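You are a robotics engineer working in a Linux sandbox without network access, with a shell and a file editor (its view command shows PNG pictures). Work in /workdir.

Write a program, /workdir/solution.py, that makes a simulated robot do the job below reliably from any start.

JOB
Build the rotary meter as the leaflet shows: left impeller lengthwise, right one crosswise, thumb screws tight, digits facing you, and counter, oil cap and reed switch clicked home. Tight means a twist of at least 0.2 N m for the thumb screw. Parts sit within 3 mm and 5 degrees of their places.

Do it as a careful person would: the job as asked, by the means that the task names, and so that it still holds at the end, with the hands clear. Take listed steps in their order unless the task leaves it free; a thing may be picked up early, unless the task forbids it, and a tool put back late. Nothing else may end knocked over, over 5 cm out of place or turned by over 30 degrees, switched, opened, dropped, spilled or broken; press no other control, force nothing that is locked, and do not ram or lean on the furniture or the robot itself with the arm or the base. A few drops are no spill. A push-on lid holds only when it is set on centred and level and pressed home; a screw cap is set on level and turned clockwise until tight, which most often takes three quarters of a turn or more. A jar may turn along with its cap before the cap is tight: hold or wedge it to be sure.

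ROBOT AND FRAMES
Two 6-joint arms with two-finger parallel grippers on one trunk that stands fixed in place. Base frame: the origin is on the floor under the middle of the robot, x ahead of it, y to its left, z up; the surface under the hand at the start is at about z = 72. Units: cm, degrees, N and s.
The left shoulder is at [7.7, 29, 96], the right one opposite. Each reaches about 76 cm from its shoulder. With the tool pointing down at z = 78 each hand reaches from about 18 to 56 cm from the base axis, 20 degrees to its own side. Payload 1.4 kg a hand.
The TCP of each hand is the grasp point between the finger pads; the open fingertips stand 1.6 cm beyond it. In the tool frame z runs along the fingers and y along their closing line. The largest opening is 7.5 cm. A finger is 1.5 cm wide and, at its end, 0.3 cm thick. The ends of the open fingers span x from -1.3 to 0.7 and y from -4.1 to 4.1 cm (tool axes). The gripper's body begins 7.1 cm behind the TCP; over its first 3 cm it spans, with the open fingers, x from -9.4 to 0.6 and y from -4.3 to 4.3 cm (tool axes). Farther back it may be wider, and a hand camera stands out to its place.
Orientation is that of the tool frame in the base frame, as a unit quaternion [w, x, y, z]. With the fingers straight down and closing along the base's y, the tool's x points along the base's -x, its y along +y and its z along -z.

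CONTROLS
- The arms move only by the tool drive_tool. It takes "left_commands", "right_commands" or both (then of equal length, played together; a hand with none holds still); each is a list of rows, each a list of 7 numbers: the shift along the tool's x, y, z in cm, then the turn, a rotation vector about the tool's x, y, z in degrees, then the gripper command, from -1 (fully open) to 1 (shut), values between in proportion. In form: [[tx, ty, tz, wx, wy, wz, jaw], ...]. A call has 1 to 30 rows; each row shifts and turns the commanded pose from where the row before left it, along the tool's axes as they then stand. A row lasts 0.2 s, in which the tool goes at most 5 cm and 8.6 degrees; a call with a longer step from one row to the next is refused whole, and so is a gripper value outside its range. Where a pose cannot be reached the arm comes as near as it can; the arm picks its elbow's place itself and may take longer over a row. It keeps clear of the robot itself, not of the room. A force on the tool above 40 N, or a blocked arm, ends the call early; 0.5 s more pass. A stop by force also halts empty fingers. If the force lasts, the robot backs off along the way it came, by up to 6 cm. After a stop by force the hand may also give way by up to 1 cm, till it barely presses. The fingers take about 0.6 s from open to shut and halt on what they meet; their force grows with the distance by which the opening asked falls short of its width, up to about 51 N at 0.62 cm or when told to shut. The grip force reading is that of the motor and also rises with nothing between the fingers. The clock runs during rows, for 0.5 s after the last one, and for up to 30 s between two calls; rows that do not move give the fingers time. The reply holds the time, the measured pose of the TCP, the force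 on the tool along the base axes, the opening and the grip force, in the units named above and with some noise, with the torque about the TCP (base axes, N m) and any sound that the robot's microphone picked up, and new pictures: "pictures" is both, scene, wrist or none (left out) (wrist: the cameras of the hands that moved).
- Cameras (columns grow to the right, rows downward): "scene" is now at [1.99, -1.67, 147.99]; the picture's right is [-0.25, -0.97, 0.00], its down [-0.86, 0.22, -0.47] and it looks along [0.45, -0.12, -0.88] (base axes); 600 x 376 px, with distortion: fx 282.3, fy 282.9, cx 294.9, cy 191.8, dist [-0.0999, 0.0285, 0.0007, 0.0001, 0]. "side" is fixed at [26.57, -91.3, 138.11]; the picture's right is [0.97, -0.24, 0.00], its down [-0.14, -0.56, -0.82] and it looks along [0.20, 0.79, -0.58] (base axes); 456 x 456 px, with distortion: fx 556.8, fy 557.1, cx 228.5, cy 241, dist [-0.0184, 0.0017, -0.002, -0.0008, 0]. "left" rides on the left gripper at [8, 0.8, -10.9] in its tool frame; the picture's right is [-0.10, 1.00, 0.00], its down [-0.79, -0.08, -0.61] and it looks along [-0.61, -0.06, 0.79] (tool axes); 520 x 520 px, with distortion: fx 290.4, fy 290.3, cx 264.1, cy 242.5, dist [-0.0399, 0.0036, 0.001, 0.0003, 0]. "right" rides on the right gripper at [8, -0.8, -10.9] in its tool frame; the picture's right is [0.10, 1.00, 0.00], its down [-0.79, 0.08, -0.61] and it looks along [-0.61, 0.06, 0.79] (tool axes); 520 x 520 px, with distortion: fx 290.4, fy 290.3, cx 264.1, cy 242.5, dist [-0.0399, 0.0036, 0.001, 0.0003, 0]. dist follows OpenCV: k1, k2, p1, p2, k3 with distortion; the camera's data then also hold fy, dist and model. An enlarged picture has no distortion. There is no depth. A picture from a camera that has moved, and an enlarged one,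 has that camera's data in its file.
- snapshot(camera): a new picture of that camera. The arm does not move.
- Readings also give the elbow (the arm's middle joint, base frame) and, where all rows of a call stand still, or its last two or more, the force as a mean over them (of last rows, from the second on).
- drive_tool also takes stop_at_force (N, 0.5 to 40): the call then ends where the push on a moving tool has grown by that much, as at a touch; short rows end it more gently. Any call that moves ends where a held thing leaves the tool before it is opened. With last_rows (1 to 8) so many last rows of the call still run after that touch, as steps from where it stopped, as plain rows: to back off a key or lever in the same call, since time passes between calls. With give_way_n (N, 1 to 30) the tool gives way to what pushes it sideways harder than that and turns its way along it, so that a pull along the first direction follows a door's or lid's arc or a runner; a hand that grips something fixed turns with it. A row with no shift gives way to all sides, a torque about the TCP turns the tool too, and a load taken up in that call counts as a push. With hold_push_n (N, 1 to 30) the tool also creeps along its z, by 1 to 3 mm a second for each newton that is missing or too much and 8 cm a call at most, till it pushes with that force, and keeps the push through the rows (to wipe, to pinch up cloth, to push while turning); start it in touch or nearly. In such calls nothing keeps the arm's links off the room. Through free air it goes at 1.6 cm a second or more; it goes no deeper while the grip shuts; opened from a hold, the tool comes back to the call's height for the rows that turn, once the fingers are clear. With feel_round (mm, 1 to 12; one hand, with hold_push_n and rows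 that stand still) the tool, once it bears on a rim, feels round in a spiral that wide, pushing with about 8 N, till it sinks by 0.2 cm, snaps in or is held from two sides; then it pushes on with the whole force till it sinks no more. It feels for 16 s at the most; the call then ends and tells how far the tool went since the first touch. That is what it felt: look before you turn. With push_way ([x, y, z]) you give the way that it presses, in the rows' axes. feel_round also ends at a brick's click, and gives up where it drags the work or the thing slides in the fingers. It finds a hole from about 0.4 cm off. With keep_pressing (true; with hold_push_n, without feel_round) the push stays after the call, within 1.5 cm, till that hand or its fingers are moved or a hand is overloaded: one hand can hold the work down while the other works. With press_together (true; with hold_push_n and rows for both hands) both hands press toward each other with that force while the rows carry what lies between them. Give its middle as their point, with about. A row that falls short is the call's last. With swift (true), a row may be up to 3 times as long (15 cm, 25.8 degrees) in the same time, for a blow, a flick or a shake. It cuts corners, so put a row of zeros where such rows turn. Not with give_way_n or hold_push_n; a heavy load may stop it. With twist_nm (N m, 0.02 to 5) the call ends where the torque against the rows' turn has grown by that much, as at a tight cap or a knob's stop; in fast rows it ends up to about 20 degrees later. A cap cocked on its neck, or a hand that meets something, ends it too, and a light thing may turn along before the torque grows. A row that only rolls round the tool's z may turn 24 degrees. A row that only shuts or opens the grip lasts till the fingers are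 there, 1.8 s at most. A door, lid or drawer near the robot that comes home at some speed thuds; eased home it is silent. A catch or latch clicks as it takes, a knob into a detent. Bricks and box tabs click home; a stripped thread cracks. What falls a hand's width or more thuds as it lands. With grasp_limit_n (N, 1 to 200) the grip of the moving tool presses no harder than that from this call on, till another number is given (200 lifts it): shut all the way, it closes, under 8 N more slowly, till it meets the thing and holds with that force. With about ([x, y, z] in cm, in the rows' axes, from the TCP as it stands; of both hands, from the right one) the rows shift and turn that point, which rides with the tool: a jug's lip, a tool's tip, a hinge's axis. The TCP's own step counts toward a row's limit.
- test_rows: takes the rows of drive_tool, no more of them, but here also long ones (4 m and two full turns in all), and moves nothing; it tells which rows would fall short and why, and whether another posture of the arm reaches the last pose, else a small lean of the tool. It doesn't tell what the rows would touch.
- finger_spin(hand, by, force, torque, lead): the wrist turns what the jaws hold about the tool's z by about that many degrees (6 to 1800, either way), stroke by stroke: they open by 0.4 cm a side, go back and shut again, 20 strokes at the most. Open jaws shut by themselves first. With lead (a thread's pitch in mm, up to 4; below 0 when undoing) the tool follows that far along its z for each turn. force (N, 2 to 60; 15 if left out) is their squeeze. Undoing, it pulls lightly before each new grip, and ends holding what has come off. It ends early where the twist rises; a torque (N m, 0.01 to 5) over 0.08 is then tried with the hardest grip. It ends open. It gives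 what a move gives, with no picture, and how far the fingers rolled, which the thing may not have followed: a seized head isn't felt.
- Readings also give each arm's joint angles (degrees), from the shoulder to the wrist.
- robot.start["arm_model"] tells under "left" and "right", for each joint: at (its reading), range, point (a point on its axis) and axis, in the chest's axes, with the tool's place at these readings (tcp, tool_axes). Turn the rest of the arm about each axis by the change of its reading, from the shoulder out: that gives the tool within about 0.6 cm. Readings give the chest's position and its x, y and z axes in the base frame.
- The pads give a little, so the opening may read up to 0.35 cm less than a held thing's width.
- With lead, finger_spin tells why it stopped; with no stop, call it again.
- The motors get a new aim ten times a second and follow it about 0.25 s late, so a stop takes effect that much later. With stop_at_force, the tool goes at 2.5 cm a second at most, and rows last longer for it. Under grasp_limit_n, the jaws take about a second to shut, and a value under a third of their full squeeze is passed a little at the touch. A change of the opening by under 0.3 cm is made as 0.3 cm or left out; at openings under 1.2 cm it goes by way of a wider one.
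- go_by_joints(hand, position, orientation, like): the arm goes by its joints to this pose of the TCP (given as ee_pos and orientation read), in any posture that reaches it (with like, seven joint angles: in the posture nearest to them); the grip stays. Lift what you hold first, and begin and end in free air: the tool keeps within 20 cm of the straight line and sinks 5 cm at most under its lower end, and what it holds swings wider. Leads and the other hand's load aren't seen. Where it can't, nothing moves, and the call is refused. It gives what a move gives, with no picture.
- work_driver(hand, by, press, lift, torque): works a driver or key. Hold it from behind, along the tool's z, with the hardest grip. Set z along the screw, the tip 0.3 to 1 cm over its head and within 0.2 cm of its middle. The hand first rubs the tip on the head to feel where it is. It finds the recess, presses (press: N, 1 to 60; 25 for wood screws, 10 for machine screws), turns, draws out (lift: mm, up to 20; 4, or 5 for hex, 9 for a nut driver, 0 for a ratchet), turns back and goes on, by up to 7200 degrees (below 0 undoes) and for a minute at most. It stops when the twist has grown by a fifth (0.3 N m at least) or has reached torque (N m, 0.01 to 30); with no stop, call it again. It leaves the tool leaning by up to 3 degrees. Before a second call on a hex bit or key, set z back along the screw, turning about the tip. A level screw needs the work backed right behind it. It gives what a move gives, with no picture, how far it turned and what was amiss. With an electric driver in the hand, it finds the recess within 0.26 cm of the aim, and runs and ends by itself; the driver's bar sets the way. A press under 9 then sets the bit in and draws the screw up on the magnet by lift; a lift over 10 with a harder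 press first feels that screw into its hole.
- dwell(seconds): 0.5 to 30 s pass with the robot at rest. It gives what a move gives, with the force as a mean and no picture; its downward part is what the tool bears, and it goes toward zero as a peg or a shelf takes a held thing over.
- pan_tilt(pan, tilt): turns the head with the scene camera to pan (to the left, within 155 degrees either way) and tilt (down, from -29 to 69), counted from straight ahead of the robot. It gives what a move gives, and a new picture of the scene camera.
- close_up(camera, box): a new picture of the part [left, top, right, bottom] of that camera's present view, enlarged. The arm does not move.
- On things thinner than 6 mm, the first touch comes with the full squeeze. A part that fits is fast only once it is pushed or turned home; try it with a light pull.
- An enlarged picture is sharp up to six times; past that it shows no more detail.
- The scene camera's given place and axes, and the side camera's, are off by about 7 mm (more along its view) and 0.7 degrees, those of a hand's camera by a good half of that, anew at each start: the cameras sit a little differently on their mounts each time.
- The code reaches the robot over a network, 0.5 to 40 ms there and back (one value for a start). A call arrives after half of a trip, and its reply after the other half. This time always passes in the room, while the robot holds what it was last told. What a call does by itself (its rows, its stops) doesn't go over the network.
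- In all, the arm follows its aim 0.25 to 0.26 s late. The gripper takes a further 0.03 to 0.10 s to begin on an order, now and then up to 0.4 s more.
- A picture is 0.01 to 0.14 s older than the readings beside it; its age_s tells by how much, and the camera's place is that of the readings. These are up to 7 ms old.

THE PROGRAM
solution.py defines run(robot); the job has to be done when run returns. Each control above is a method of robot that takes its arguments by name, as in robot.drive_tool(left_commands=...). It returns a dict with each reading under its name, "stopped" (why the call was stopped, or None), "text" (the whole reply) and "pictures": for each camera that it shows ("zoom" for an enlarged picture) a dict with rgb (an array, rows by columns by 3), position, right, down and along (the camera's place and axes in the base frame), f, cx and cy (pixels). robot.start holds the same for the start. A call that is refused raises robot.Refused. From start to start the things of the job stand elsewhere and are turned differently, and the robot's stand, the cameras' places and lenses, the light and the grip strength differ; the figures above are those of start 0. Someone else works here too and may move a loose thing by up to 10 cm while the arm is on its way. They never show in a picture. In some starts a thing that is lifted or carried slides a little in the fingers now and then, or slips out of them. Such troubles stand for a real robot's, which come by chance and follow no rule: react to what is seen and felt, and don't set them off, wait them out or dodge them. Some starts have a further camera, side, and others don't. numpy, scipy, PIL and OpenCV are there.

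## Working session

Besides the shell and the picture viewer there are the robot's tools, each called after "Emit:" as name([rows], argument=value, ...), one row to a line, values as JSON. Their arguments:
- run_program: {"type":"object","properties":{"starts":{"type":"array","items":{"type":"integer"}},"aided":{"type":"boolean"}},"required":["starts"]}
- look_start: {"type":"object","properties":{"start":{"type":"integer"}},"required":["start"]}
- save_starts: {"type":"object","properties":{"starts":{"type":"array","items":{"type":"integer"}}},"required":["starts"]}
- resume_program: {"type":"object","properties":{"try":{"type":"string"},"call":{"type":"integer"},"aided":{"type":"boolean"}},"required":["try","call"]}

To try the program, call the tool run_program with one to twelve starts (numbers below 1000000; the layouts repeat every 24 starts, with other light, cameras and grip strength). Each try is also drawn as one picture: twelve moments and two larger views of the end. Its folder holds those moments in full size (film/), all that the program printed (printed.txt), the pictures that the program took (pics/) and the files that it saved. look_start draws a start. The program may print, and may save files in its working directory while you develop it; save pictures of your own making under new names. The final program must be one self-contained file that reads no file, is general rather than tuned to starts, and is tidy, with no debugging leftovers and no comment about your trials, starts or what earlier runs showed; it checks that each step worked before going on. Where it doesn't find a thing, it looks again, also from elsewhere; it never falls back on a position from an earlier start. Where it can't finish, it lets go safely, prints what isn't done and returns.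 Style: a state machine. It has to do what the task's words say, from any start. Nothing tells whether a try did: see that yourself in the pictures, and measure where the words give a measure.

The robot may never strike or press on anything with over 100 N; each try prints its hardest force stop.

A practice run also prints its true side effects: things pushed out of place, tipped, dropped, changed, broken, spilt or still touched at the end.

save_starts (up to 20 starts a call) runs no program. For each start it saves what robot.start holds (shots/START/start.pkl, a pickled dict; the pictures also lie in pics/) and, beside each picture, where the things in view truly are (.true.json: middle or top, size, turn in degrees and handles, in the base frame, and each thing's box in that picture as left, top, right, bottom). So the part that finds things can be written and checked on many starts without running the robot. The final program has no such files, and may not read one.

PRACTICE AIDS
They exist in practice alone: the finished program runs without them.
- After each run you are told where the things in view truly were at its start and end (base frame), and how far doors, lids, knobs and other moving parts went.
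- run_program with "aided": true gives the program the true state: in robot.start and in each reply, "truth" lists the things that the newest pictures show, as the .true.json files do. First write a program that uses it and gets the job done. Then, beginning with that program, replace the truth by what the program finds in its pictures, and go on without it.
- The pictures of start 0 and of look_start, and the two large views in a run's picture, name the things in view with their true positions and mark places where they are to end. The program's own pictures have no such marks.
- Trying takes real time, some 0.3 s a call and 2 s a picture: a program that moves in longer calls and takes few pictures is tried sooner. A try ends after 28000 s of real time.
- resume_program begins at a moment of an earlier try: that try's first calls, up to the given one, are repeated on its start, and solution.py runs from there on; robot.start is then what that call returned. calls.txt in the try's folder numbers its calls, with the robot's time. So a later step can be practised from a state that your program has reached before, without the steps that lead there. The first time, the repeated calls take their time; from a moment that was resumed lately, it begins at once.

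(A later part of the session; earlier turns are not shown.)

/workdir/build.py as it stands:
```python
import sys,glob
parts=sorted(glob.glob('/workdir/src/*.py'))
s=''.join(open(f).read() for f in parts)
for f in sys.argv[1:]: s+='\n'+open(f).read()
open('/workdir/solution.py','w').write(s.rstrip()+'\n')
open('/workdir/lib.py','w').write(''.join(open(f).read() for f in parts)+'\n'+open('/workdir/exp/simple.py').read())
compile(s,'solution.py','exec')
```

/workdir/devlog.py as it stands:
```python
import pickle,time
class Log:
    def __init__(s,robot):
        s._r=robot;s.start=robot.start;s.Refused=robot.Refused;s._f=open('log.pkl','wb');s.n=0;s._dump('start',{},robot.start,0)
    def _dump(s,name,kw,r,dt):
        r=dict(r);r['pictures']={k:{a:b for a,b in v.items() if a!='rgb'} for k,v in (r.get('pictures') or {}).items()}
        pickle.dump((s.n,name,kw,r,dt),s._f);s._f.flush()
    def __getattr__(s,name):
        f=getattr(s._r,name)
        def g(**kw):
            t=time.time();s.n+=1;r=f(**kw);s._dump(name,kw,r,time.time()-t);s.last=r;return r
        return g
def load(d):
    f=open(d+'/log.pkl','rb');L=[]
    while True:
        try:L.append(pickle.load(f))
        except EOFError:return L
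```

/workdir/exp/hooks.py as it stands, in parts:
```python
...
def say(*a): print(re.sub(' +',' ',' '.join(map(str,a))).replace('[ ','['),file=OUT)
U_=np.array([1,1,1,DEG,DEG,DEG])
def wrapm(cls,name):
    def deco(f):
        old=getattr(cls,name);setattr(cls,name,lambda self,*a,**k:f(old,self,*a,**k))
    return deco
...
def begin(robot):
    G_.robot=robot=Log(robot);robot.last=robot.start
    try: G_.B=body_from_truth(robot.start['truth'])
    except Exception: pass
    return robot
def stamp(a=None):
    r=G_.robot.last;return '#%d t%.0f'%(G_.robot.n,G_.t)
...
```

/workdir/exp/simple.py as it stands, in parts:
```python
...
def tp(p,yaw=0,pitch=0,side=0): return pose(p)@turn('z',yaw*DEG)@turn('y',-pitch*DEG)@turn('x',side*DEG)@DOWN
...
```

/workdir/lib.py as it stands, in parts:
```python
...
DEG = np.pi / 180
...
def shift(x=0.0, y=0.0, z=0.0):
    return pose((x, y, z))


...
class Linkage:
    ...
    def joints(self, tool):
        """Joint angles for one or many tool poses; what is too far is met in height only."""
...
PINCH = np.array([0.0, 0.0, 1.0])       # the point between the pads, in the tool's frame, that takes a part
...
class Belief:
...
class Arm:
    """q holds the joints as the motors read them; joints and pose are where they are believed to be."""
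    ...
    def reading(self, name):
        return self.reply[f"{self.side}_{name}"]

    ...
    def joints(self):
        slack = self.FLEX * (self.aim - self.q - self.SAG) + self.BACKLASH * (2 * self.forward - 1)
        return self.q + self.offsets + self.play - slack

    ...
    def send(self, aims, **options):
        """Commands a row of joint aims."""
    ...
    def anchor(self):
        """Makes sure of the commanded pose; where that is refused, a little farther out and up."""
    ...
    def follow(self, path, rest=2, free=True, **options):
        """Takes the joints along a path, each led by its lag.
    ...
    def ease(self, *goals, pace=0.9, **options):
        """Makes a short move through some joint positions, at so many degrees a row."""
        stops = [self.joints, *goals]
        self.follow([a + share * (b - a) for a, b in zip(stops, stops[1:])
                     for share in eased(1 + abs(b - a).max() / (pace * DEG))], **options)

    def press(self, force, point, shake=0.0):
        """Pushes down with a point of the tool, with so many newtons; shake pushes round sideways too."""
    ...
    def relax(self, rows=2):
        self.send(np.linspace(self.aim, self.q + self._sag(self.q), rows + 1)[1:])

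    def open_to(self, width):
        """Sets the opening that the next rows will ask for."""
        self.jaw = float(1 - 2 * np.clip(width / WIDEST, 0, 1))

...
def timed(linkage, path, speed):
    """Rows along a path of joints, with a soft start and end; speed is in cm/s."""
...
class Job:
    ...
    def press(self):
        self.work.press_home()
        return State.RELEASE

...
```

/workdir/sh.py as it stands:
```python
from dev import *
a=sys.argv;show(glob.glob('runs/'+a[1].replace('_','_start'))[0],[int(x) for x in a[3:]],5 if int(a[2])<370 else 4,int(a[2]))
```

```bash
cd /workdir && cat > exp/e9.py <<'EOF'
def run(robot):
    robot=begin(robot)
    try:
        a=Arm(robot,'left',Belief());k=a.linkage;a.anchor()
        def go(q): a.follow(timed(k,np.linspace(a.joints,q,20),15))
        Q=np.array([-52,55,37,55,0,0])*DEG
        def measure(tag):
            go(Q);out=[]
            for d in (-4,0,4,0):
                aim=Q+np.array([-.5,0,0,0,0,0])*0+np.array([0,0,d,0,0,0])*DEG
                a.send(list(np.linspace(a.aim,aim,6)[1:])+[aim]*3)
                if d==0: out.append((a.aim-a.q)[2]/DEG)
            say('OFFSET',tag,stamp(),np.array(out),np.mean(out))
        measure('first');a.anchor();measure('anchored')
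        for i in range(6):
            w=a.joints.copy();w[3]+=(-1)**i*.3*DEG;w[4]+=(-1)**(i//2)*.3*DEG;q=a.q;a.follow([w]);say('trim',(a.q-q)/DEG)
        measure('trims')
        a0=a.aim.copy();far=a0+np.array([0,4.8,3.4,3.5,0,0])*DEG
        a.send(list(np.linspace(a0,far,6)[1:])+[far]*2);a.send(np.linspace(far,a0,3)[1:]);say('back',(a.aim-a.q)/DEG);a.send([a0]*3);say('back',(a.aim-a.q)/DEG)
        measure('excursion')
        go(a.parking);measure('travel');a.anchor()
        a.open_to(0)
        T=tp([39,-14,74.0],-55,4);say(k.joints(T)/DEG)
        for force in (4,10):
            go(k.joints(shift(z=4)@T));a.ease(k.joints(shift(z=-1.5)@T),free=False,pace=.5);say('down',a.q/DEG,(a.aim-a.q)/DEG,a.reading('ft_force'))
            a.press(force,PINCH);say(a.q/DEG,(a.aim-a.q)/DEG);a.press(force,PINCH);say(a.q/DEG,(a.aim-a.q)/DEG)
            a.relax();say('relaxed',a.q/DEG,(a.aim-a.q)/DEG);a.send([a.aim]*3);say('relaxed',a.q/DEG,(a.aim-a.q)/DEG)
            go(k.joints(shift(z=5)@T));measure('press%d'%force)
    except Exception: say(traceback.format_exc())
EOF
python3 build.py devlog.py exp/simple.py exp/hooks.py exp/e9.py
```

```text
(no output)
```

Emit:
run_program(starts=[2], aided=true)

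```text
start 2: the program ran to its end; ended at 3 s after 2 calls; force stops 0; side effects: none; picture: runs/020_start2/film.png
truly, at the start (base frame, cm): impeller middle [71.7, 19.9, 76.7], turned 28.0 degrees; dowel pin middle [41.5, 21.0, 74.2], turned -90.0 degrees; ball bearing middle [28.6, 8.1, 72.6], turned -109.0 degrees; timing gear middle [28.5, -6.3, 72.7], turned -12.0 degrees; impeller middle [56.1, 0.7, 73.1], turned 176.0 degrees; dowel pin middle [41.5, 15.5, 74.2], turned -90.0 degrees; ball bearing middle [46.8, -16.9, 72.6], turned 0.0 degrees; timing gear middle [30.0, -32.0, 72.7], turned 89.0 degrees; head plate middle [55.4, -28.1, 72.7], turned -123.0 degrees; magnet coupling middle [29.8, 13.8, 72.6], turned -100.0 degrees; gear cover middle [56.4, -12.1, 74.4], turned 66.0 degrees; thumb screw middle [49.0, 23.6, 73.9], turned -144.0 degrees; thumb screw middle [48.1, 10.8, 76.6], turned -90.0 degrees; oil cap middle [35.1, -4.5, 72.9], turned -117.0 degrees; counter middle [35.5, -22.3, 73.8], turned -135.0 degrees; reed switch middle [37.8, 6.1, 74.0], turned -3.0 degrees
truly, at the end (base frame, cm): impeller middle [71.7, 19.9, 76.7], turned 28.0 degrees; dowel pin middle [41.5, 21.0, 74.2], turned -90.0 degrees; ball bearing middle [28.6, 8.1, 72.6], turned -109.0 degrees; timing gear middle [28.5, -6.3, 72.7], turned -12.0 degrees; impeller middle [56.1, 0.7, 73.1], turned 176.0 degrees; dowel pin middle [41.5, 15.5, 74.2], turned -90.0 degrees; ball bearing middle [46.8, -16.9, 72.6], turned 0.0 degrees; timing gear middle [30.0, -32.0, 72.7], turned 89.0 degrees; head plate middle [55.4, -28.1, 72.7], turned -123.0 degrees; magnet coupling middle [29.8, 13.8, 72.6], turned -100.0 degrees; gear cover middle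 [56.4, -12.1, 74.4], turned 66.0 degrees; thumb screw middle [49.0, 23.6, 73.9], turned -144.0 degrees; thumb screw middle [48.1, 10.8, 76.6], turned -90.0 degrees; oil cap middle [35.1, -4.5, 72.9], turned -117.0 degrees; counter middle [35.5, -22.3, 73.8], turned -135.0 degrees; reed switch middle [37.8, 6.1, 74.0], turned -3.0 degrees
```

```bash
cd /workdir; cat runs/020_start2/out.txt
```

```text
	TEXT #2 t3 ['left hand out of reach, approached as far as the arm can: row 10 (row 10: the arm would meet the other arm; short by 2.9 cm and 5.0 degrees)']
Traceback (most recent call last):
 File "solution.py", line 2484, in run
 measure('first');a.anchor();measure('anchored')
 ~~~~~~~^^^^^^^^^
 File "solution.py", line 2478, in measure
 go(Q);out=[]
 ~~^^^
 File "solution.py", line 2475, in go
 def go(q): a.follow(timed(k,np.linspace(a.joints,q,20),15))
 ~~~~~~~~^^^^^^^^^^^^^^^^^^^^^^^^^^^^^^^^^^^^^^^^
 File "solution.py", line 1283, in follow
 self.send(aims + [aim] * rest + [meant + sag] * free, **options)
 ~~~~~~~~~^^^^^^^^^^^^^^^^^^^^^^^^^^^^^^^^^^^^^^^^^^^^^^^^^^^^^^^
 File "solution.py", line 1250, in send
 raise Stopped(f"the {self.side} arm was stopped: {self.reply['stopped'] or 'out of reach'}")
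<run_path>.Stopped: the left arm was stopped: out of reach
```

```bash
cd /workdir && sed -i "s/        a=Arm(robot,'left',Belief());k=a.linkage;a.anchor()/        b=Arm(robot,'right',Belief());b.follow(timed(b.linkage,np.linspace(b.joints,b.parking,20),19));a=Arm(robot,'left',Belief());k=a.linkage;a.anchor()/" exp/e9.py && python3 build.py devlog.py exp/simple.py exp/hooks.py exp/e9.py
```

```text
(no output)
```

Emit:
run_program(starts=[2], aided=true)

```text
start 2: the program ran to its end; ended at 96 s after 43 calls; force stops 1, the hardest at 40 N; side effects: none; picture: runs/021_start2/film.png
truly, at the start (base frame, cm): impeller middle [71.7, 19.9, 76.7], turned 28.0 degrees; dowel pin middle [41.5, 21.0, 74.2], turned -90.0 degrees; ball bearing middle [28.6, 8.1, 72.6], turned -109.0 degrees; timing gear middle [28.5, -6.3, 72.7], turned -12.0 degrees; impeller middle [56.1, 0.7, 73.1], turned 176.0 degrees; dowel pin middle [41.5, 15.5, 74.2], turned -90.0 degrees; ball bearing middle [46.8, -16.9, 72.6], turned 0.0 degrees; timing gear middle [30.0, -32.0, 72.7], turned 89.0 degrees; head plate middle [55.4, -28.1, 72.7], turned -123.0 degrees; magnet coupling middle [29.8, 13.8, 72.6], turned -100.0 degrees; gear cover middle [56.4, -12.1, 74.4], turned 66.0 degrees; thumb screw middle [49.0, 23.6, 73.9], turned -144.0 degrees; thumb screw middle [48.1, 10.8, 76.6], turned -90.0 degrees; oil cap middle [35.1, -4.5, 72.9], turned -117.0 degrees; counter middle [35.5, -22.3, 73.8], turned -135.0 degrees; reed switch middle [37.8, 6.1, 74.0], turned -3.0 degrees
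truly, at the end (base frame, cm): impeller middle [71.7, 19.9, 76.7], turned 28.0 degrees; dowel pin middle [41.5, 21.0, 74.2], turned -90.0 degrees; ball bearing middle [28.6, 8.1, 72.6], turned -109.0 degrees; timing gear middle [28.5, -6.3, 72.7], turned -12.0 degrees; impeller middle [56.1, 0.7, 73.1], turned 176.0 degrees; dowel pin middle [41.5, 15.5, 74.2], turned -90.0 degrees; ball bearing middle [46.8, -16.9, 72.6], turned 0.0 degrees; timing gear middle [30.0, -32.0, 72.7], turned 89.0 degrees; head plate middle [55.4, -28.1, 72.7], turned -123.0 degrees; magnet coupling middle [29.8, 13.8, 72.6], turned -100.0 degrees; gear cover middle [56.4, -12.1, 74.4], turned 66.0 degrees; thumb screw middle [49.0, 23.6, 73.9], turned -144.0 degrees; thumb screw middle [48.1, 10.8, 76.6], turned -90.0 degrees; oil cap middle [35.1, -4.5, 72.9], turned -117.0 degrees; counter middle [35.5, -22.3, 73.8], turned -135.0 degrees; reed switch middle [37.8, 6.1, 74.0], turned -3.0 degrees
```

```bash
cd /workdir; cat runs/021_start2/out.txt
```

```text
OFFSET first #7 t18 [1.61 -0.6 ] 0.5041980778997167
OFFSET anchored #13 t30 [0.39 0.81] 0.6012819638569845
trim [0.15 -0.05 -0.03 0.3 0.31 0. ]
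trim [0.05 0.01 -0.15 -0.14 0.29 -0. ]
trim [0.02 -0.05 0.1 0.66 -0.49 0. ]
trim [-0.01 0.02 -0.01 -0.66 -0.5 -0. ]
trim [-0.04 -0.02 0.23 -0.01 0.42 0. ]
trim [-0.1 0.04 -0.06 -0.74 0.3 -0. ]
OFFSET trims #24 t48 [1.18 -0.32] 0.43020166444210073
back [-0.03 -2.49 -1.07 -1.67 -0.11 -0.1 ]
back [-0.01 -2.27 -0.98 -1.49 -0.1 -0.1 ]
OFFSET excursion #32 t63 [-0. 1.92] 0.9600963809516735
OFFSET travel #40 t90 [1.41 1.91] 1.6616138451607765
[-53.25 82.46 23.99 69.55 -0.12 1.75]
	TEXT #43 t96 ['stops so far: 1, the hardest at 40 N', 'stopped in row 11 (left hand): the force on the tool passed its limit at 40 N (the readings are from after the stop); the commanded pose is now the measured one']
Traceback (most recent call last):
 File "solution.py", line 2495, in run
 go(k.joints(shift(z=4)@T));a.ease(k.joints(shift(z=-1.5)@T),free=False,pace=.5);say('down',a.q/DEG,(a.aim-a.q)/DEG,a.reading('ft_force'))
 ~~~~~~^^^^^^^^^^^^^^^^^^^^^^^^^^^^^^^^^^^^^^^^^^^^^^
 File "solution.py", line 1292, in ease
 self.follow([a + share * (b - a) for a, b in zip(stops, stops[1:])
 ~~~~~~~~~~~^^^^^^^^^^^^^^^^^^^^^^^^^^^^^^^^^^^^^^^^^^^^^^^^^^^^^^^
 File "solution.py", line 1283, in follow
 self.send(aims + [aim] * rest + [meant + sag] * free, **options)
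 ~~~~~~~~~^^^^^^^^^^^^^^^^^^^^^^^^^^^^^^^^^^^^^^^^^^^^^^^^^^^^^^^
 File "solution.py", line 1250, in send
 raise Stopped(f"the {self.side} arm was stopped: {self.reply['stopped'] or 'out of reach'}")
<run_path>.Stopped: the left arm was stopped: stopped in row 11 (left hand): the force on the tool passed its limit at 40 N (the readings are from after the stop); the commanded pose is now the measured one
```

```bash
cd /workdir && python3 build.py && ./py sh.py 019_2 480 502 533 552 570
```

```text
(no output)
```

View /tmp/m.png

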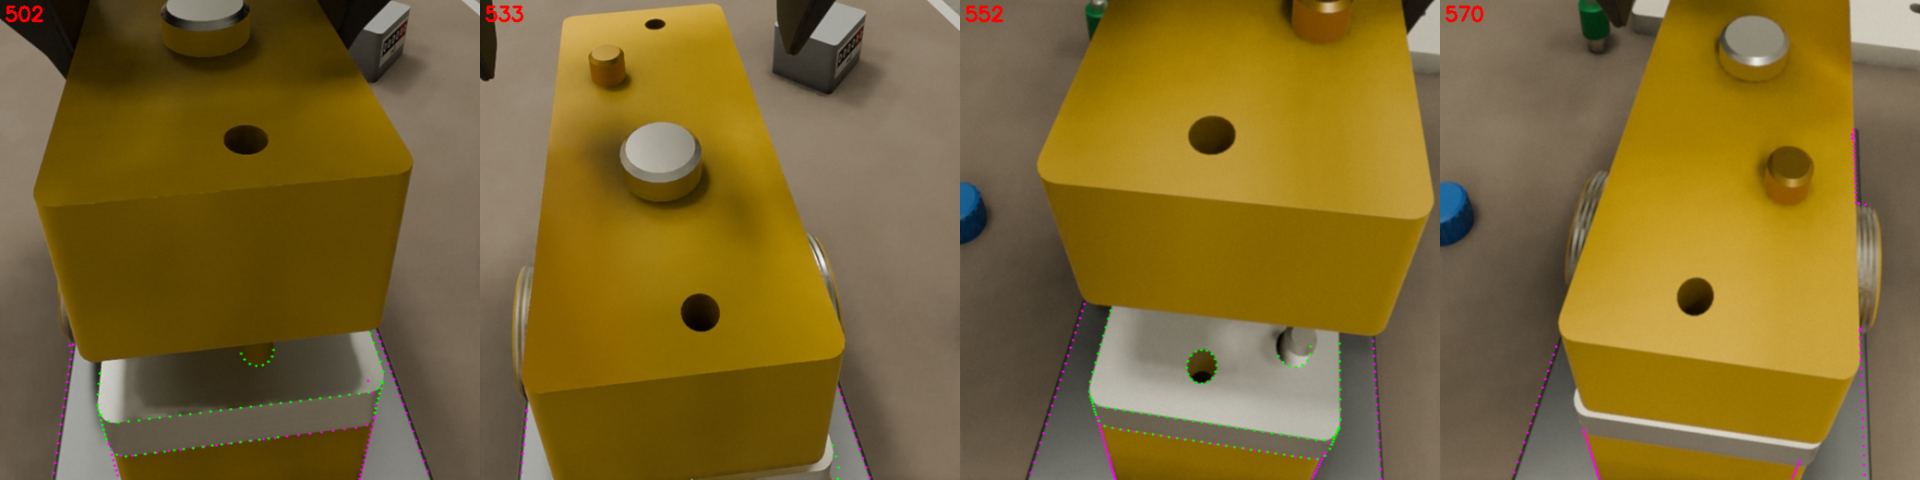

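```bash
cd /workdir && awk '/SETBACK #610/,0' runs/019_start2/out.txt | grep -E "FOUND thumb|PLAN|screw m|SETBACK" | cut -c1-170 | sed -n '1,2p;14,50p'; grep "FOUND thumb" runs/019_start2/out.txt | head -2;  grep "FOUND thumb" runs/019_start5/out.txt; ./py sh.py 019_2 400 673 682 722 724 726
```

```text
SETBACK #610 t1016 the left arm was stopped: out of reach
PLAN thumb screw -> left thumb screw left c0.4 w2.40 pinch [0. 0. 7.65] rel25 [-24. 41. 88. 35. -15. 45.] [-39. 39. 79. 36. 3. -7.]
	#663 l screw m0.73 n259 s0.8 [0.01 0. -0. 0.03 -0.06 0.01] 
	#671 l screw m0.72 n142 s2.7 [0. 0.16 0.14 -0.16 -0.24 0.52] 
PLAN thumb screw -> right thumb screw left c3.0 w2.40 pinch [0. 0. 7.65] rel-50 [3. 32. 125. -3. -31. 47.] [-64. 68. 48. 55. 50. 102.]
	#673 l screw m0.33 n241 s2.9 [-0.49 0.6 0.21 -2.95 -2.64 -3.17] REJ
SETBACK #673 t1098 the thumb screw is not where it was seen
SETBACK #679 t1127 the left arm was stopped: out of reach
PLAN thumb screw -> right thumb screw left c3.4 w2.40 pinch [0. 0. 7.65] rel75 [-3. 66. 60. 64. -10. 2.] [-59. 44. 105. -39. 46. -15.]
	#682 l screw m0.28 n279 s2.9 [-0.13 1.64 -0.35 -0.34 -3.02 -4.88] REJ
SETBACK #682 t1132 the thumb screw is not where it was seen
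FOUND thumb screw 7.0 TRUE [-29.1 2.5 1.9] foot -0.1 yaw -54 tilt 101 belief [-29.2 2.67 2.1 ] yaw -55 tilt 101
FOUND thumb screw 1.8 TRUE [-29.1 2.5 1.9] foot -0.1 yaw -54 tilt 101 belief [-26.59 -7.35 1.76] yaw -92 tilt 98
FOUND thumb screw 2.7 TRUE [-29.1 2.5 1.9] foot -0.1 yaw -54 tilt 101 belief [-28.98 1.22 3.32] yaw -58 tilt 100
PLAN thumb screw -> right thumb screw left c4.0 w2.40 pinch [0. 0. 7.65] rel75 [8. 41. 117. 26. -23. -78.] [-59. 44. 105. -38. 46. -15.]
	#699 l screw m0.32 n275 s3.6 [-0.3 -0.44 -1.67 13.08 -0.55 1.98] REJ
SETBACK #699 t1198 the thumb screw is not where it was seen
FOUND thumb screw 6.9 TRUE [-29.1 2.5 1.9] foot -0.1 yaw -54 tilt 101 belief [-29.15 2.71 1.67] yaw -52 tilt 96
FOUND thumb screw 3.0 TRUE [-29.1 2.5 1.9] foot -0.1 yaw -54 tilt 101 belief [-30.79 -19.37 2.23] yaw -5 tilt 106
FOUND thumb screw 2.4 TRUE [-29.1 2.5 1.9] foot -0.1 yaw -54 tilt 101 belief [-27.34 9.65 2.87] yaw -90 tilt 90
SETBACK #717 t1276 the left arm was stopped: out of reach
FOUND thumb screw 2.5 TRUE [-29.1 2.5 1.9] foot -0.1 yaw -54 tilt 101 belief [-30.15 0.55 3.7 ] yaw -57 tilt 106
PLAN thumb screw -> right thumb screw left c2.2 w2.40 pinch [0. 0. 7.65] rel65 [6. 70. 54. 59. -25. -81.] [-57. 42. 98. -16. 41. -23.]
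	#722 l screw m0.41 n282 s4.0 [1.31 0.69 -0.74 7.23 -0.49 0.59] 
SETBACK #722 t1296 the thumb screw lies a little differently
PLAN thumb screw -> right thumb screw left c2.0 w2.40 pinch [0. 0. 7.65] rel60 [6. 72. 48. 62. -23. -82.] [-57. 42. 93. -6. 38. -26.]
	#724 l screw m0.46 n239 s2.2 [0.82 0.75 -0.09 1.31 -0.04 -0.38] WIDE(0.37) 
SETBACK #724 t1300 the thumb screw lies a little differently
PLAN thumb screw -> right thumb screw left c2.1 w2.40 pinch [0. 0. 7.65] rel65 [5. 62. 66. 44. -18. -81.] [-57. 42. 98. -16. 41. -23.]
	#726 l screw m0.37 n285 s3.2 [0.12 -0.05 -0. -0.48 0.01 0.91] REJ
SETBACK #726 t1303 the thumb screw is not where it was seen
FOUND thumb screw 1.7 TRUE [-29.1 2.5 1.9] foot -0.1 yaw -54 tilt 101 belief [-27.21 11.01 2.78] yaw -90 tilt 89
PLAN thumb screw -> right thumb screw left c2.3 w2.40 pinch [0. 0. 7.65] rel65 [6. 74. 45. 64. -24. -82.] [-57. 42. 98. -16. 41. -23.]
	#733 l screw m0.48 n282 s3.8 [0.64 0.82 -0.58 7.48 -0.54 0.03] 
SETBACK #733 t1334 the thumb screw lies a little differently
PLAN thumb screw -> right thumb screw left c2.0 w2.40 pinch [0. 0. 7.65] rel60 [6. 64. 64. 45. -23. -81.] [-57. 42. 93. -6. 38. -26.]
	#735 l screw m0.35 n240 s1.9 [0.11 0.14 0.08 -0.09 -0.12 0.45] REJ
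SETBACK #735 t1337 the thumb screw is not where it was seen
FOUND thumb screw 1.9 TRUE [-29.1 2.5 1.9] foot -0.1 yaw -54 tilt 101 belief [-27.1 10.92 2.77] yaw -89 tilt 88
FOUND thumb screw 7.3 TRUE [-16.3 1.6 4.6] foot 0.3 yaw 0 tilt 3 belief [-16.35 1.79 4.55] yaw -0 tilt 3
FOUND thumb screw 6.7 TRUE [-29.1 2.5 1.9] foot -0.1 yaw -54 tilt 101 belief [-28.64 1.83 3.12] yaw -51 tilt 95
FOUND thumb screw 6.3 TRUE [-25.3 1.6 4.6] foot 0.3 yaw 0 tilt 3 belief [-25.37 1.74 4.55] yaw 0 tilt 4
FOUND thumb screw 7.2 TRUE [-16.3 1.6 4.6] foot 0.3 yaw 0 tilt 3 belief [-16.34 1.78 4.55] yaw 0 tilt 3
FOUND thumb screw 2.2 TRUE [-25.3 1.6 4.6] foot 0.3 yaw 0 tilt 3 belief [-30.77 -19.34 2.28] yaw -5 tilt 106
```

View /tmp/m.png

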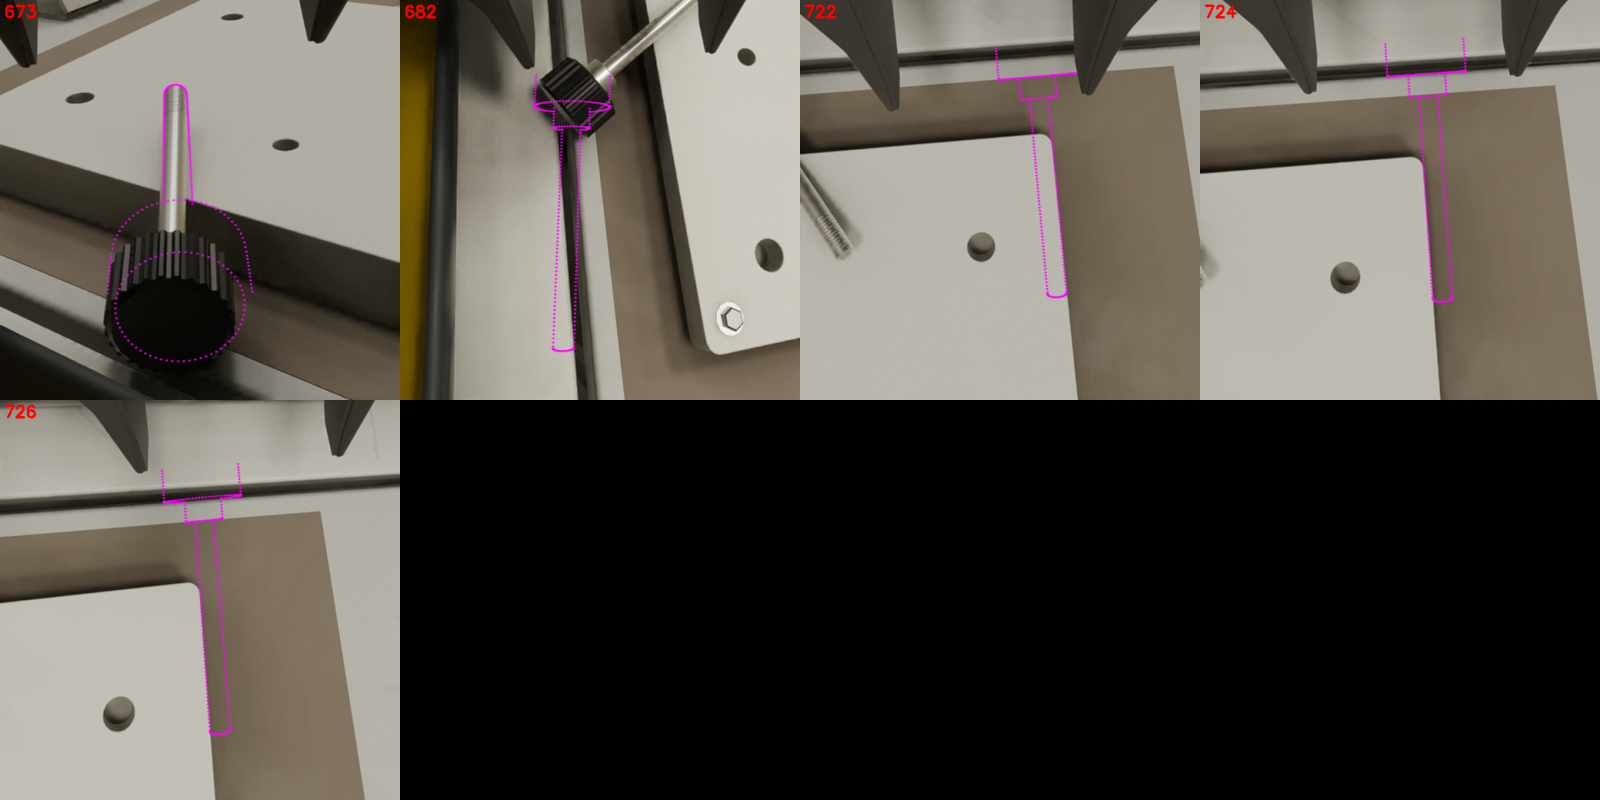

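```bash
cd /workdir && cat src/e_picture.py
```

```text
# ---------------------------------------------------------------------------
# Pictures, and fitting the edges of a shape to them
# ---------------------------------------------------------------------------

def stated_camera(data):
    axes = np.array([data["right"], data["down"], data["along"]]).T
    return pose(data["position"], Rotation.from_matrix(axes).as_matrix())


def stitched(tiles):
    """One large picture out of enlarged parts of the same view."""
    f = tiles[0]["f"]
    boxes = np.array([(np.array([[0, 0], np.subtract(tile["rgb"].shape[1::-1], 1)])
                       - [tile["cx"], tile["cy"]]) * f / tile["f"] for tile in tiles])
    origin = boxes[:, 0].min(0)
    size = (boxes[:, 1].max(0) - origin).astype(int)
    rgb = np.zeros((size[1], size[0], 3), np.uint8)
    for tile, box in zip(tiles, boxes):
        warp = np.c_[np.eye(2) * f / tile["f"], box[0] - origin]
        cv2.warpAffine(np.ascontiguousarray(tile["rgb"]), warp, tuple(size), rgb,
                       borderMode=cv2.BORDER_TRANSPARENT)
    return dict(tiles[0], rgb=rgb, cx=-origin[0], cy=-origin[1])


class Picture:
    """An enlarged, and so undistorted, picture. Points are given in the camera's frame."""

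    DIRECTIONS, FARTHEST_SHIFT = 12, 260

    def __init__(self, data):
        self.rgb = np.asarray(data["rgb"], np.float32)
        self.f = data["f"]
        self.centre = np.array([data["cx"], data["cy"]])
        self.size = np.array(self.rgb.shape[1::-1])
        self.stated = stated_camera(data)
        self.tone = np.log(self.rgb + 30)
        self.brightness = np.percentile(self.tone[::8, ::8], 60)
        self._smooth, self._maps = {}, {}

    def project(self, points):
        return self.centre + self.f * points[..., :2] / np.maximum(points[..., 2:], 0.1)

    def rays(self, pixels):
        return unit(np.concatenate([(pixels - self.centre) / self.f, np.ones_like(pixels[..., :1])], -1))

    def holds(self, pixels, border=2):
        return ((pixels >= border) & (pixels <= self.size - 1 - border)).all(-1)

    def outline(self, frame, points, directions):
        """Pixels of edge points of a shape at a frame, and the edges' normals in the picture."""
        pixels = self.project(apply(frame, points))
        tangent = unit(self.project(apply(frame, points + 0.01 * directions)) - pixels)
        return pixels, tangent[..., ::-1] * [1, -1]

    def smooth(self, grain):
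        if grain not in self._smooth:
            self._smooth[grain] = cv2.GaussianBlur(self.tone, (0, 0), 0.7 * grain)
        return self._smooth[grain]

    @staticmethod
    def _contrast(change):
        """The size of a change of tone, in which a change of colour counts extra."""
        light = change.mean(-1)
        return np.sqrt(light ** 2 + 3 * ((change - light[..., None]) ** 2).mean(-1))

    def edge_maps(self, grain):
        """For each direction of the normal, how much every grain-th pixel looks like such an edge (0 to 100)."""
        if grain not in self._maps:
            tone = self.smooth(grain)[::grain, ::grain]
            across, down = (cv2.Sobel(tone, cv2.CV_32F, *order, scale=1 / 8) for order in ((1, 0), (0, 1)))
            xx, yy, both = (self._contrast(change) ** 2 for change in (across, down, across + down))
            angles = np.arange(self.DIRECTIONS, dtype=np.float32) * np.float32(np.pi / self.DIRECTIONS)
            squares = [abs(c * c * xx + s * s * yy + c * s * (both - xx - yy))
                       for c, s in zip(np.cos(angles), np.sin(angles))]
            peak = functools.reduce(np.maximum, squares) + 1e-12
            ridge = 100 * np.sqrt(peak) / (np.sqrt(cv2.dilate(peak, np.ones((3, 3), np.uint8))) + 0.025)
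            self._maps[grain] = np.array([((square / peak) ** 3 * ridge).astype(np.uint8) for square in squares])
        return self._maps[grain]

    def direction_bins(self, normals):
        angles = np.arctan2(normals[..., 1], normals[..., 0])
        return np.round(angles * self.DIRECTIONS / np.pi).astype(int) % self.DIRECTIONS

    def shares(self, normals):
        """Weights for the points of an outline, by which its long straight parts don't outvote the rest."""
        bins = self.direction_bins(normals)
        counts = np.bincount(bins, minlength=self.DIRECTIONS)
        weights = (np.roll(counts, 1) + counts + np.roll(counts, -1))[bins] ** -0.5
        return weights / weights.sum()

    def best_shifts(self, pixels, normals, reach, grain, count):
        """The shifts of an outline, within reach pixels, that put it best onto edges, and their scores."""
        span = int(min(reach, self.FARTHEST_SHIFT) / grain) + 1
        maps = self.edge_maps(grain)
        places = np.round(np.clip(pixels, -self.size / 2, 1.5 * self.size) / grain).astype(int)
        low, high = places.min(0) - span, places.max(0) + span + 1
        window = np.full((self.DIRECTIONS, *(high - low)[::-1]), 15, np.uint8)
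        (left, top), (right, bottom) = np.clip([low, high], 0, maps.shape[:0:-1])
        if left < right and top < bottom:
            window[:, top - low[1]:bottom - low[1], left - low[0]:right - low[0]] = maps[:, top:bottom, left:right]
        total = np.zeros((2 * span + 1, 2 * span + 1), np.float32)
        for (u, v), k, share in zip(places - span - low, self.direction_bins(normals), np.float32(self.shares(normals))):
            total += share * window[k, v:v + 2 * span + 1, u:u + 2 * span + 1]
        rows, columns = np.nonzero((total == cv2.dilate(total, np.ones((5, 5), np.uint8)))
                                   & (total >= 0.7 * total.max()))
        order = np.argsort(-total[rows, columns])[:count]
        return (np.c_[columns, rows][order] - span) * float(grain), total[rows, columns][order]

    def has_colour(self, colour, tones):
        """Whether tones have a colour; darkness counts from the picture's usual brightness."""
        weights, least = colour
        return (tones - self.brightness) @ weights > least

    def tinted_share(self, kind, frame, screens):
        """The least share, over a part's tints, of visible points at which the picture has their colour."""
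        least = 1.0
        for colour, points in kind.tints:
            facing = seen = apply(frame, points[~kind.shape.hides(inverse(frame)[:3, 3], points, -0.04)])
            for shape, place in screens:
                seen = seen[~shape.hides(inverse(place)[:3, 3], apply(inverse(place), seen), 0)]
            pixels = self.project(seen)
            columns, rows = pixels[self.holds(pixels)].round().astype(int).T
            least = min(least, self.has_colour(colour, self.tone[rows, columns]).sum()
                        / max(len(rows), 0.7 * len(facing), 1))
        return least

    def nearest_edges(self, pixels, normals, spread):
        """Along each normal, the way in pixels to the likeliest edge, and how clear it is (0 to 1)."""
        grain = 1 if spread < 4 else 2 if spread < 10 else 4
        steps = np.arange(-int(2.5 * spread / grain) - 3, int(2.5 * spread / grain) + 4) * grain
        tone = 0
        for aside in (-1.5, 0, 1.5):
            base = pixels + aside * grain * normals[:, ::-1] * [1, -1]
            grid = (base[:, None] + steps[:, None] * normals[:, None]).astype(np.float32)
            tone = tone + cv2.remap(self.smooth(grain), grid, None, cv2.INTER_LINEAR,
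                                    borderMode=cv2.BORDER_REPLICATE) / 3
        slope = self._contrast(tone[:, 2:] - tone[:, :-2]) / 2
        before, middle, after = slope[:, :-2], slope[:, 1:-1], slope[:, 2:]
        places = steps[2:-2] + grain * np.clip(
            0.5 * (after - before) / np.maximum(2 * middle - before - after, 1e-6), -0.5, 0.5)
        clear = np.where((middle >= before) & (middle > after), middle ** 2 / (middle ** 2 + 0.015 ** 2), 0)
        best = (clear * middle ** 0.3 * np.exp(-0.5 * (places / spread) ** 2)).argmax(1)
        rows = np.arange(len(pixels))
        return places[rows, best], clear[rows, best]

    def sensitivity(self, frame, points, normals):
        """Pixels along each normal per nudge of the shape in its own frame."""
        seen = apply(frame, points)
        pull = np.c_[normals, -(normals * seen[:, :2]).sum(1) / seen[:, 2]] * self.f / seen[:, 2:]
        pull = pull @ frame[:3, :3]
        return np.c_[pull, np.cross(points, pull)]


def screens_before(shape, frame, others):
    """Those (shape, frame) pairs that lie near the line of sight to a shape at a frame."""
    sight = unit(apply(frame, shape.middle))
    return [(other, place) for other, place in others
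            if length(np.cross(apply(place, other.middle), sight)) < shape.radius + other.radius]


class Fit:
    """The pose of a shape in a camera's frame, from an expected pose and its covariance.

    screens lists the (shape, frame) pairs that may hide it. match is the share of its visible
    edges that the picture bears out, and information what the picture tells about the pose.
    """

    FEWEST_POINTS = 14

    def __init__(self, picture, shape, expected, covariance, screens=(), spins=(0,)):
        self.picture, self.shape, self.expected, self.screens = picture, shape, expected, screens
        self.stiffness = np.linalg.inv(covariance + 1e-8 * np.eye(6))
        self.frame, self.match, self.count, self.information = expected, 0.0, 0, np.zeros((6, 6))
        self.merit = -np.inf
        self.scale = picture.f / max(length(apply(expected, shape.corners.mean(0))), 1)
        for spin in spins:
            for frame, spread in self._first_guesses(expected @ turn("z", spin), covariance):
                self._refine(frame, spread)

    @property
    def surprise(self):
        """How many standard deviations the pose lies from the expected one."""
        return self._surprise(self.frame)

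    def _surprise(self, frame):
        step = step_of(inverse(self.expected) @ frame)
        return np.sqrt(step @ self.stiffness @ step)

    def _edges(self, frame):
        points, directions = self.shape.visible_edges(inverse(frame)[:3, 3])
        seen = apply(frame, points)
        shown = self.picture.holds(self.picture.project(seen))
        seen -= 0.2 * unit(seen)
        for shape, place in self.screens:
            local = inverse(place)
            shown[shown] = ~shape.hides(local[:3, 3], apply(local, seen[shown]), 0.04)
        return points[shown], directions[shown]

    def _first_guesses(self, frame, covariance):
        """Poses to refine, found by sliding outlines over the picture, with their doubt in pixels.

        Where the pose is very doubtful, outlines are drawn for a grid of poses: along the two ways that slide
        the outline, and the two that bend it most.
        """
        picture = self.picture
        points, directions = self._edges(frame)
        if len(points) < self.FEWEST_POINTS:
            return []
        self.count = max(self.count, len(points))
        pixels, normals = picture.outline(frame, points, directions)
        slide = np.array([picture.sensitivity(frame, points, np.tile(axis, (len(points), 1))).mean(0)
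                          for axis in np.eye(2)])
        root = np.linalg.cholesky(covariance + 1e-9 * np.eye(6))
        _, slides, axes = np.linalg.svd(slide @ root)
        sliding, others = np.split(axes @ root.T, [2])
        rows = picture.sensitivity(frame, points, normals) / np.sqrt(len(points))
        _, bends, axes = np.linalg.svd(rows @ others.T, full_matrices=False)
        ways = np.vstack([sliding, axes[:2] @ others])
        strides = np.maximum(np.r_[80 / slides, 4.5 / bends[:2]], (1.7, 1.7, 1, 1))
        reach = min(3.5, 0.6 * strides[0]) * slides[0] + 3
        bending = min(length(bends), 0.8 * strides[2] * bends[0])
        grain = int(np.clip(min(0.7 * bending, np.ptp(pixels, axis=0).max() / 30), 1 + (reach > 80), 8))
        grid = [mix for mix in np.array(list(itertools.product(range(-3, 4), repeat=4))) * strides
                if mix @ mix < 3.8 ** 2]
        every = 1 + 2 * (len(grid) * len(points) > 20000)
        guesses = []
        for mix in grid:
            trial = frame @ nudge(mix @ ways)
            outline = picture.outline(trial, points[::every], directions[::every])
            guesses += [(score, trial, move) for move, score in zip(*picture.best_shifts(*outline, reach, grain, 4))]
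        gain = sliding.T @ np.linalg.inv(slide @ sliding.T)
        return [(trial @ nudge(gain @ move), np.clip(bending, 1.5 * grain, 3 * grain))
                for _, trial, move in sorted(guesses, key=lambda guess: -guess[0])[:4 + 2 * (len(grid) > 1)]]

    def _refine(self, frame, spread):
        picture = self.picture
        finest = max(0.8, 0.012 * self.scale)
        for k, blur in enumerate(np.r_[np.geomspace(max(spread, finest), finest, 8), finest, finest]):
            if k % 3 == 0:
                points, directions = self._edges(frame)
                if len(points) < self.FEWEST_POINTS:
                    return
            pixels, normals = picture.outline(frame, points, directions)
            misses, clear = picture.nearest_edges(pixels, normals, 1.3 * blur)
            rows = picture.sensitivity(frame, points, normals)
            strayed = step_of(inverse(self.expected) @ frame)
            step = np.zeros(6)
            for _ in range(3):
                weights = clear / (1 + ((misses - rows @ step) / blur) ** 2) ** 2 / blur ** 2
                information = rows.T @ (weights[:, None] * rows)
                step = np.linalg.solve(information + self.stiffness,
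                                       rows.T @ (weights * misses) - self.stiffness @ strayed)
            frame = frame @ nudge(step)
        support = clear * np.exp(-0.5 * ((misses - rows @ step) / finest) ** 2)
        match = support @ picture.shares(normals) * min(1, len(points) / (0.7 * self.count))
        merit = match - 0.004 * self._surprise(frame) ** 2
        if merit > self.merit:
            self.frame, self.match, self.merit = frame, match, merit
            self.information = information * min(1, 100 / len(points))


Find = collections.namedtuple("Find", "score frame rest")


def best_first(finds):
    return sorted(finds, key=lambda find: -find.score)


@dataclass
class Patch:
    """A level patch on which a part may rest in some ways, turned by some degrees or else by any."""

    middle: tuple
    reach: tuple
    rests: tuple = (STANDING,)
    yaws: range = None

    @property
    def corners(self):
        return self.middle + np.array(list(itertools.product((-1, 0, 1), (-1, 0, 1), (0, 1)))) * (*self.reach, 5)

    def holds(self, point, border=0.0):
        return (abs(point[:2] - self.middle[:2]) <= np.add(self.reach, border)).all()

    def cells(self, size):
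        counts = np.ceil(2 * np.array(self.reach) / size)
        xs, ys = ((np.arange(count) + 0.5 - count / 2) * size for count in counts)
        return [np.add(self.middle, (x, y, 0)) for x in xs for y in ys]


class Search:
    """Looks for a kind of part all over a patch. view is the patch's frame in that of the camera."""

    CELL_ANGLE, ROUGH_GUESSES, FINE_GUESSES, FITS, LEAST_MATCH = 0.13, 2000, 150, 14, 0.42

    def __init__(self, picture, view, kind, screens=()):
        self.picture, self.view, self.kind, self.shape, self.screens = picture, view, kind, kind.shape, screens
        self.eye = inverse(view)[:3, 3]

    def finds(self, patch, allowed=bool):
        """All that looks like the part and is allowed, the best first."""
        rough = filter(allowed, best_first(self._guesses(patch))[:self.ROUGH_GUESSES])
        rough = (guess for rank, guess in enumerate(rough) if rank < 25 or self._tinted(self.view @ guess.frame) > 0.45)
        tried, found = [], []
        for _, frame, rest in best_first(map(self._sharpened, itertools.islice(rough, self.FINE_GUESSES))):
            if len(tried) < self.FITS and not any(self._alike(frame, other) for other in tried):
                tried.append(frame)
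                fit = Fit(self.picture, self.shape, self.view @ frame, rest.covariance(0.3, 4),
                          self._screens_of(self.view @ frame), self.kind.spins)
                if fit.match > self.LEAST_MATCH and self._shows_enough(fit) and self._tinted(fit.frame) > 0.6:
                    found.append(Find((fit.merit - 0.3) * np.sqrt(fit.count), inverse(self.view) @ fit.frame, rest))
        return best_first(found)

    def _alike(self, frame, other):
        gap = gap_between(frame @ pose(self.shape.middle), other @ pose(self.shape.middle))
        return length(gap[:3]) < 0.3 and length(gap[3:]) < 5 * DEG

    def _shows_enough(self, fit):
        return fit.count > 0.35 * len(self.shape.visible_edges(inverse(fit.frame)[:3, 3])[0])

    def _tinted(self, frame):
        return self.picture.tinted_share(self.kind, frame, self._screens_of(frame))

    def _screens_of(self, frame):
        return screens_before(self.shape, frame, self.screens)

    def _scale(self, point):
        """Pixels per cm at a point."""
        return self.picture.f / max(apply(self.view, point)[2], 1)

    def _grain(self, point, fineness):
        return int(np.clip(self._scale(point) * self.shape.radius / fineness, 1, 12))

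    def _guesses(self, patch):
        kind = self.kind
        size = self.CELL_ANGLE * length(self.eye - patch.middle)
        reach = min(0.65 * size, 1.3 * max(patch.reach))
        for cell, rest in itertools.product(patch.cells(size), patch.rests):
            if self._worth_a_look(cell + kind.shape.middle, reach + kind.shape.radius):
                folds = 1 if rest.lying else kind.folds
                yaws = np.array(patch.yaws or range(0, 360 // folds, 10)) * DEG if folds else kind.spins
                for frame in turn("z", yaws) @ rest.frame:
                    frame[:3, 3] += cell - apply(frame, kind.shape.middle) * [1, 1, 0]
                    yield from (guess for guess in self._slid(frame, rest, reach, self._grain(cell, 16))
                                if patch.holds(apply(guess.frame, kind.shape.middle)))

    def _sharpened(self, guess):
        middle = apply(guess.frame, self.shape.middle)
        yaws = np.array((-3.3, 0, 3.3)) * DEG if guess.rest.lying or self.kind.folds else self.kind.spins
        finer = [found for frame in pose(middle) @ turn("z", yaws) @ pose(-middle) @ guess.frame
                 for found in self._slid(frame, guess.rest, 0.12 * self.shape.radius, self._grain(middle, 34))]
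        score, frame, rest = best_first(finer)[0]
        return Find(score * min(self._tinted(self.view @ frame), 0.9), frame, rest)

    def _worth_a_look(self, point, reach):
        pixel, reach = self.picture.project(apply(self.view, point)), reach * self._scale(point)
        (left, top), (right, bottom) = np.clip([pixel - reach, pixel + reach], 0, self.picture.size).astype(int)
        tones = self.picture.smooth(2)[top:bottom:2, left:right:2]
        return tones.size and all(self.picture.has_colour(colour, tones).any() for colour, _ in self.kind.tints)

    def _slid(self, frame, rest, reach, grain):
        """The best places, within reach, to which a frame slides on its level."""
        points, directions = self.shape.visible_edges(apply(inverse(frame), self.eye))
        every = 1 + 2 * (len(points) // 160)
        pixels, normals = self.picture.outline(self.view @ frame, points[::every], directions[::every])
        middle = apply(frame, points.mean(0))
        shifts, scores = self.picture.best_shifts(pixels, normals, reach * self._scale(middle), grain, 3)
        rays = self.picture.rays(self.picture.project(apply(self.view, middle)) + shifts) @ self.view[:3, :3]
        places = self.eye + rays * (middle[2] - self.eye[2]) / np.minimum(rays[:, 2:], -1e-3)
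        return [Find(score, pose(place - middle) @ frame, rest) for score, place in zip(scores, places)]
```

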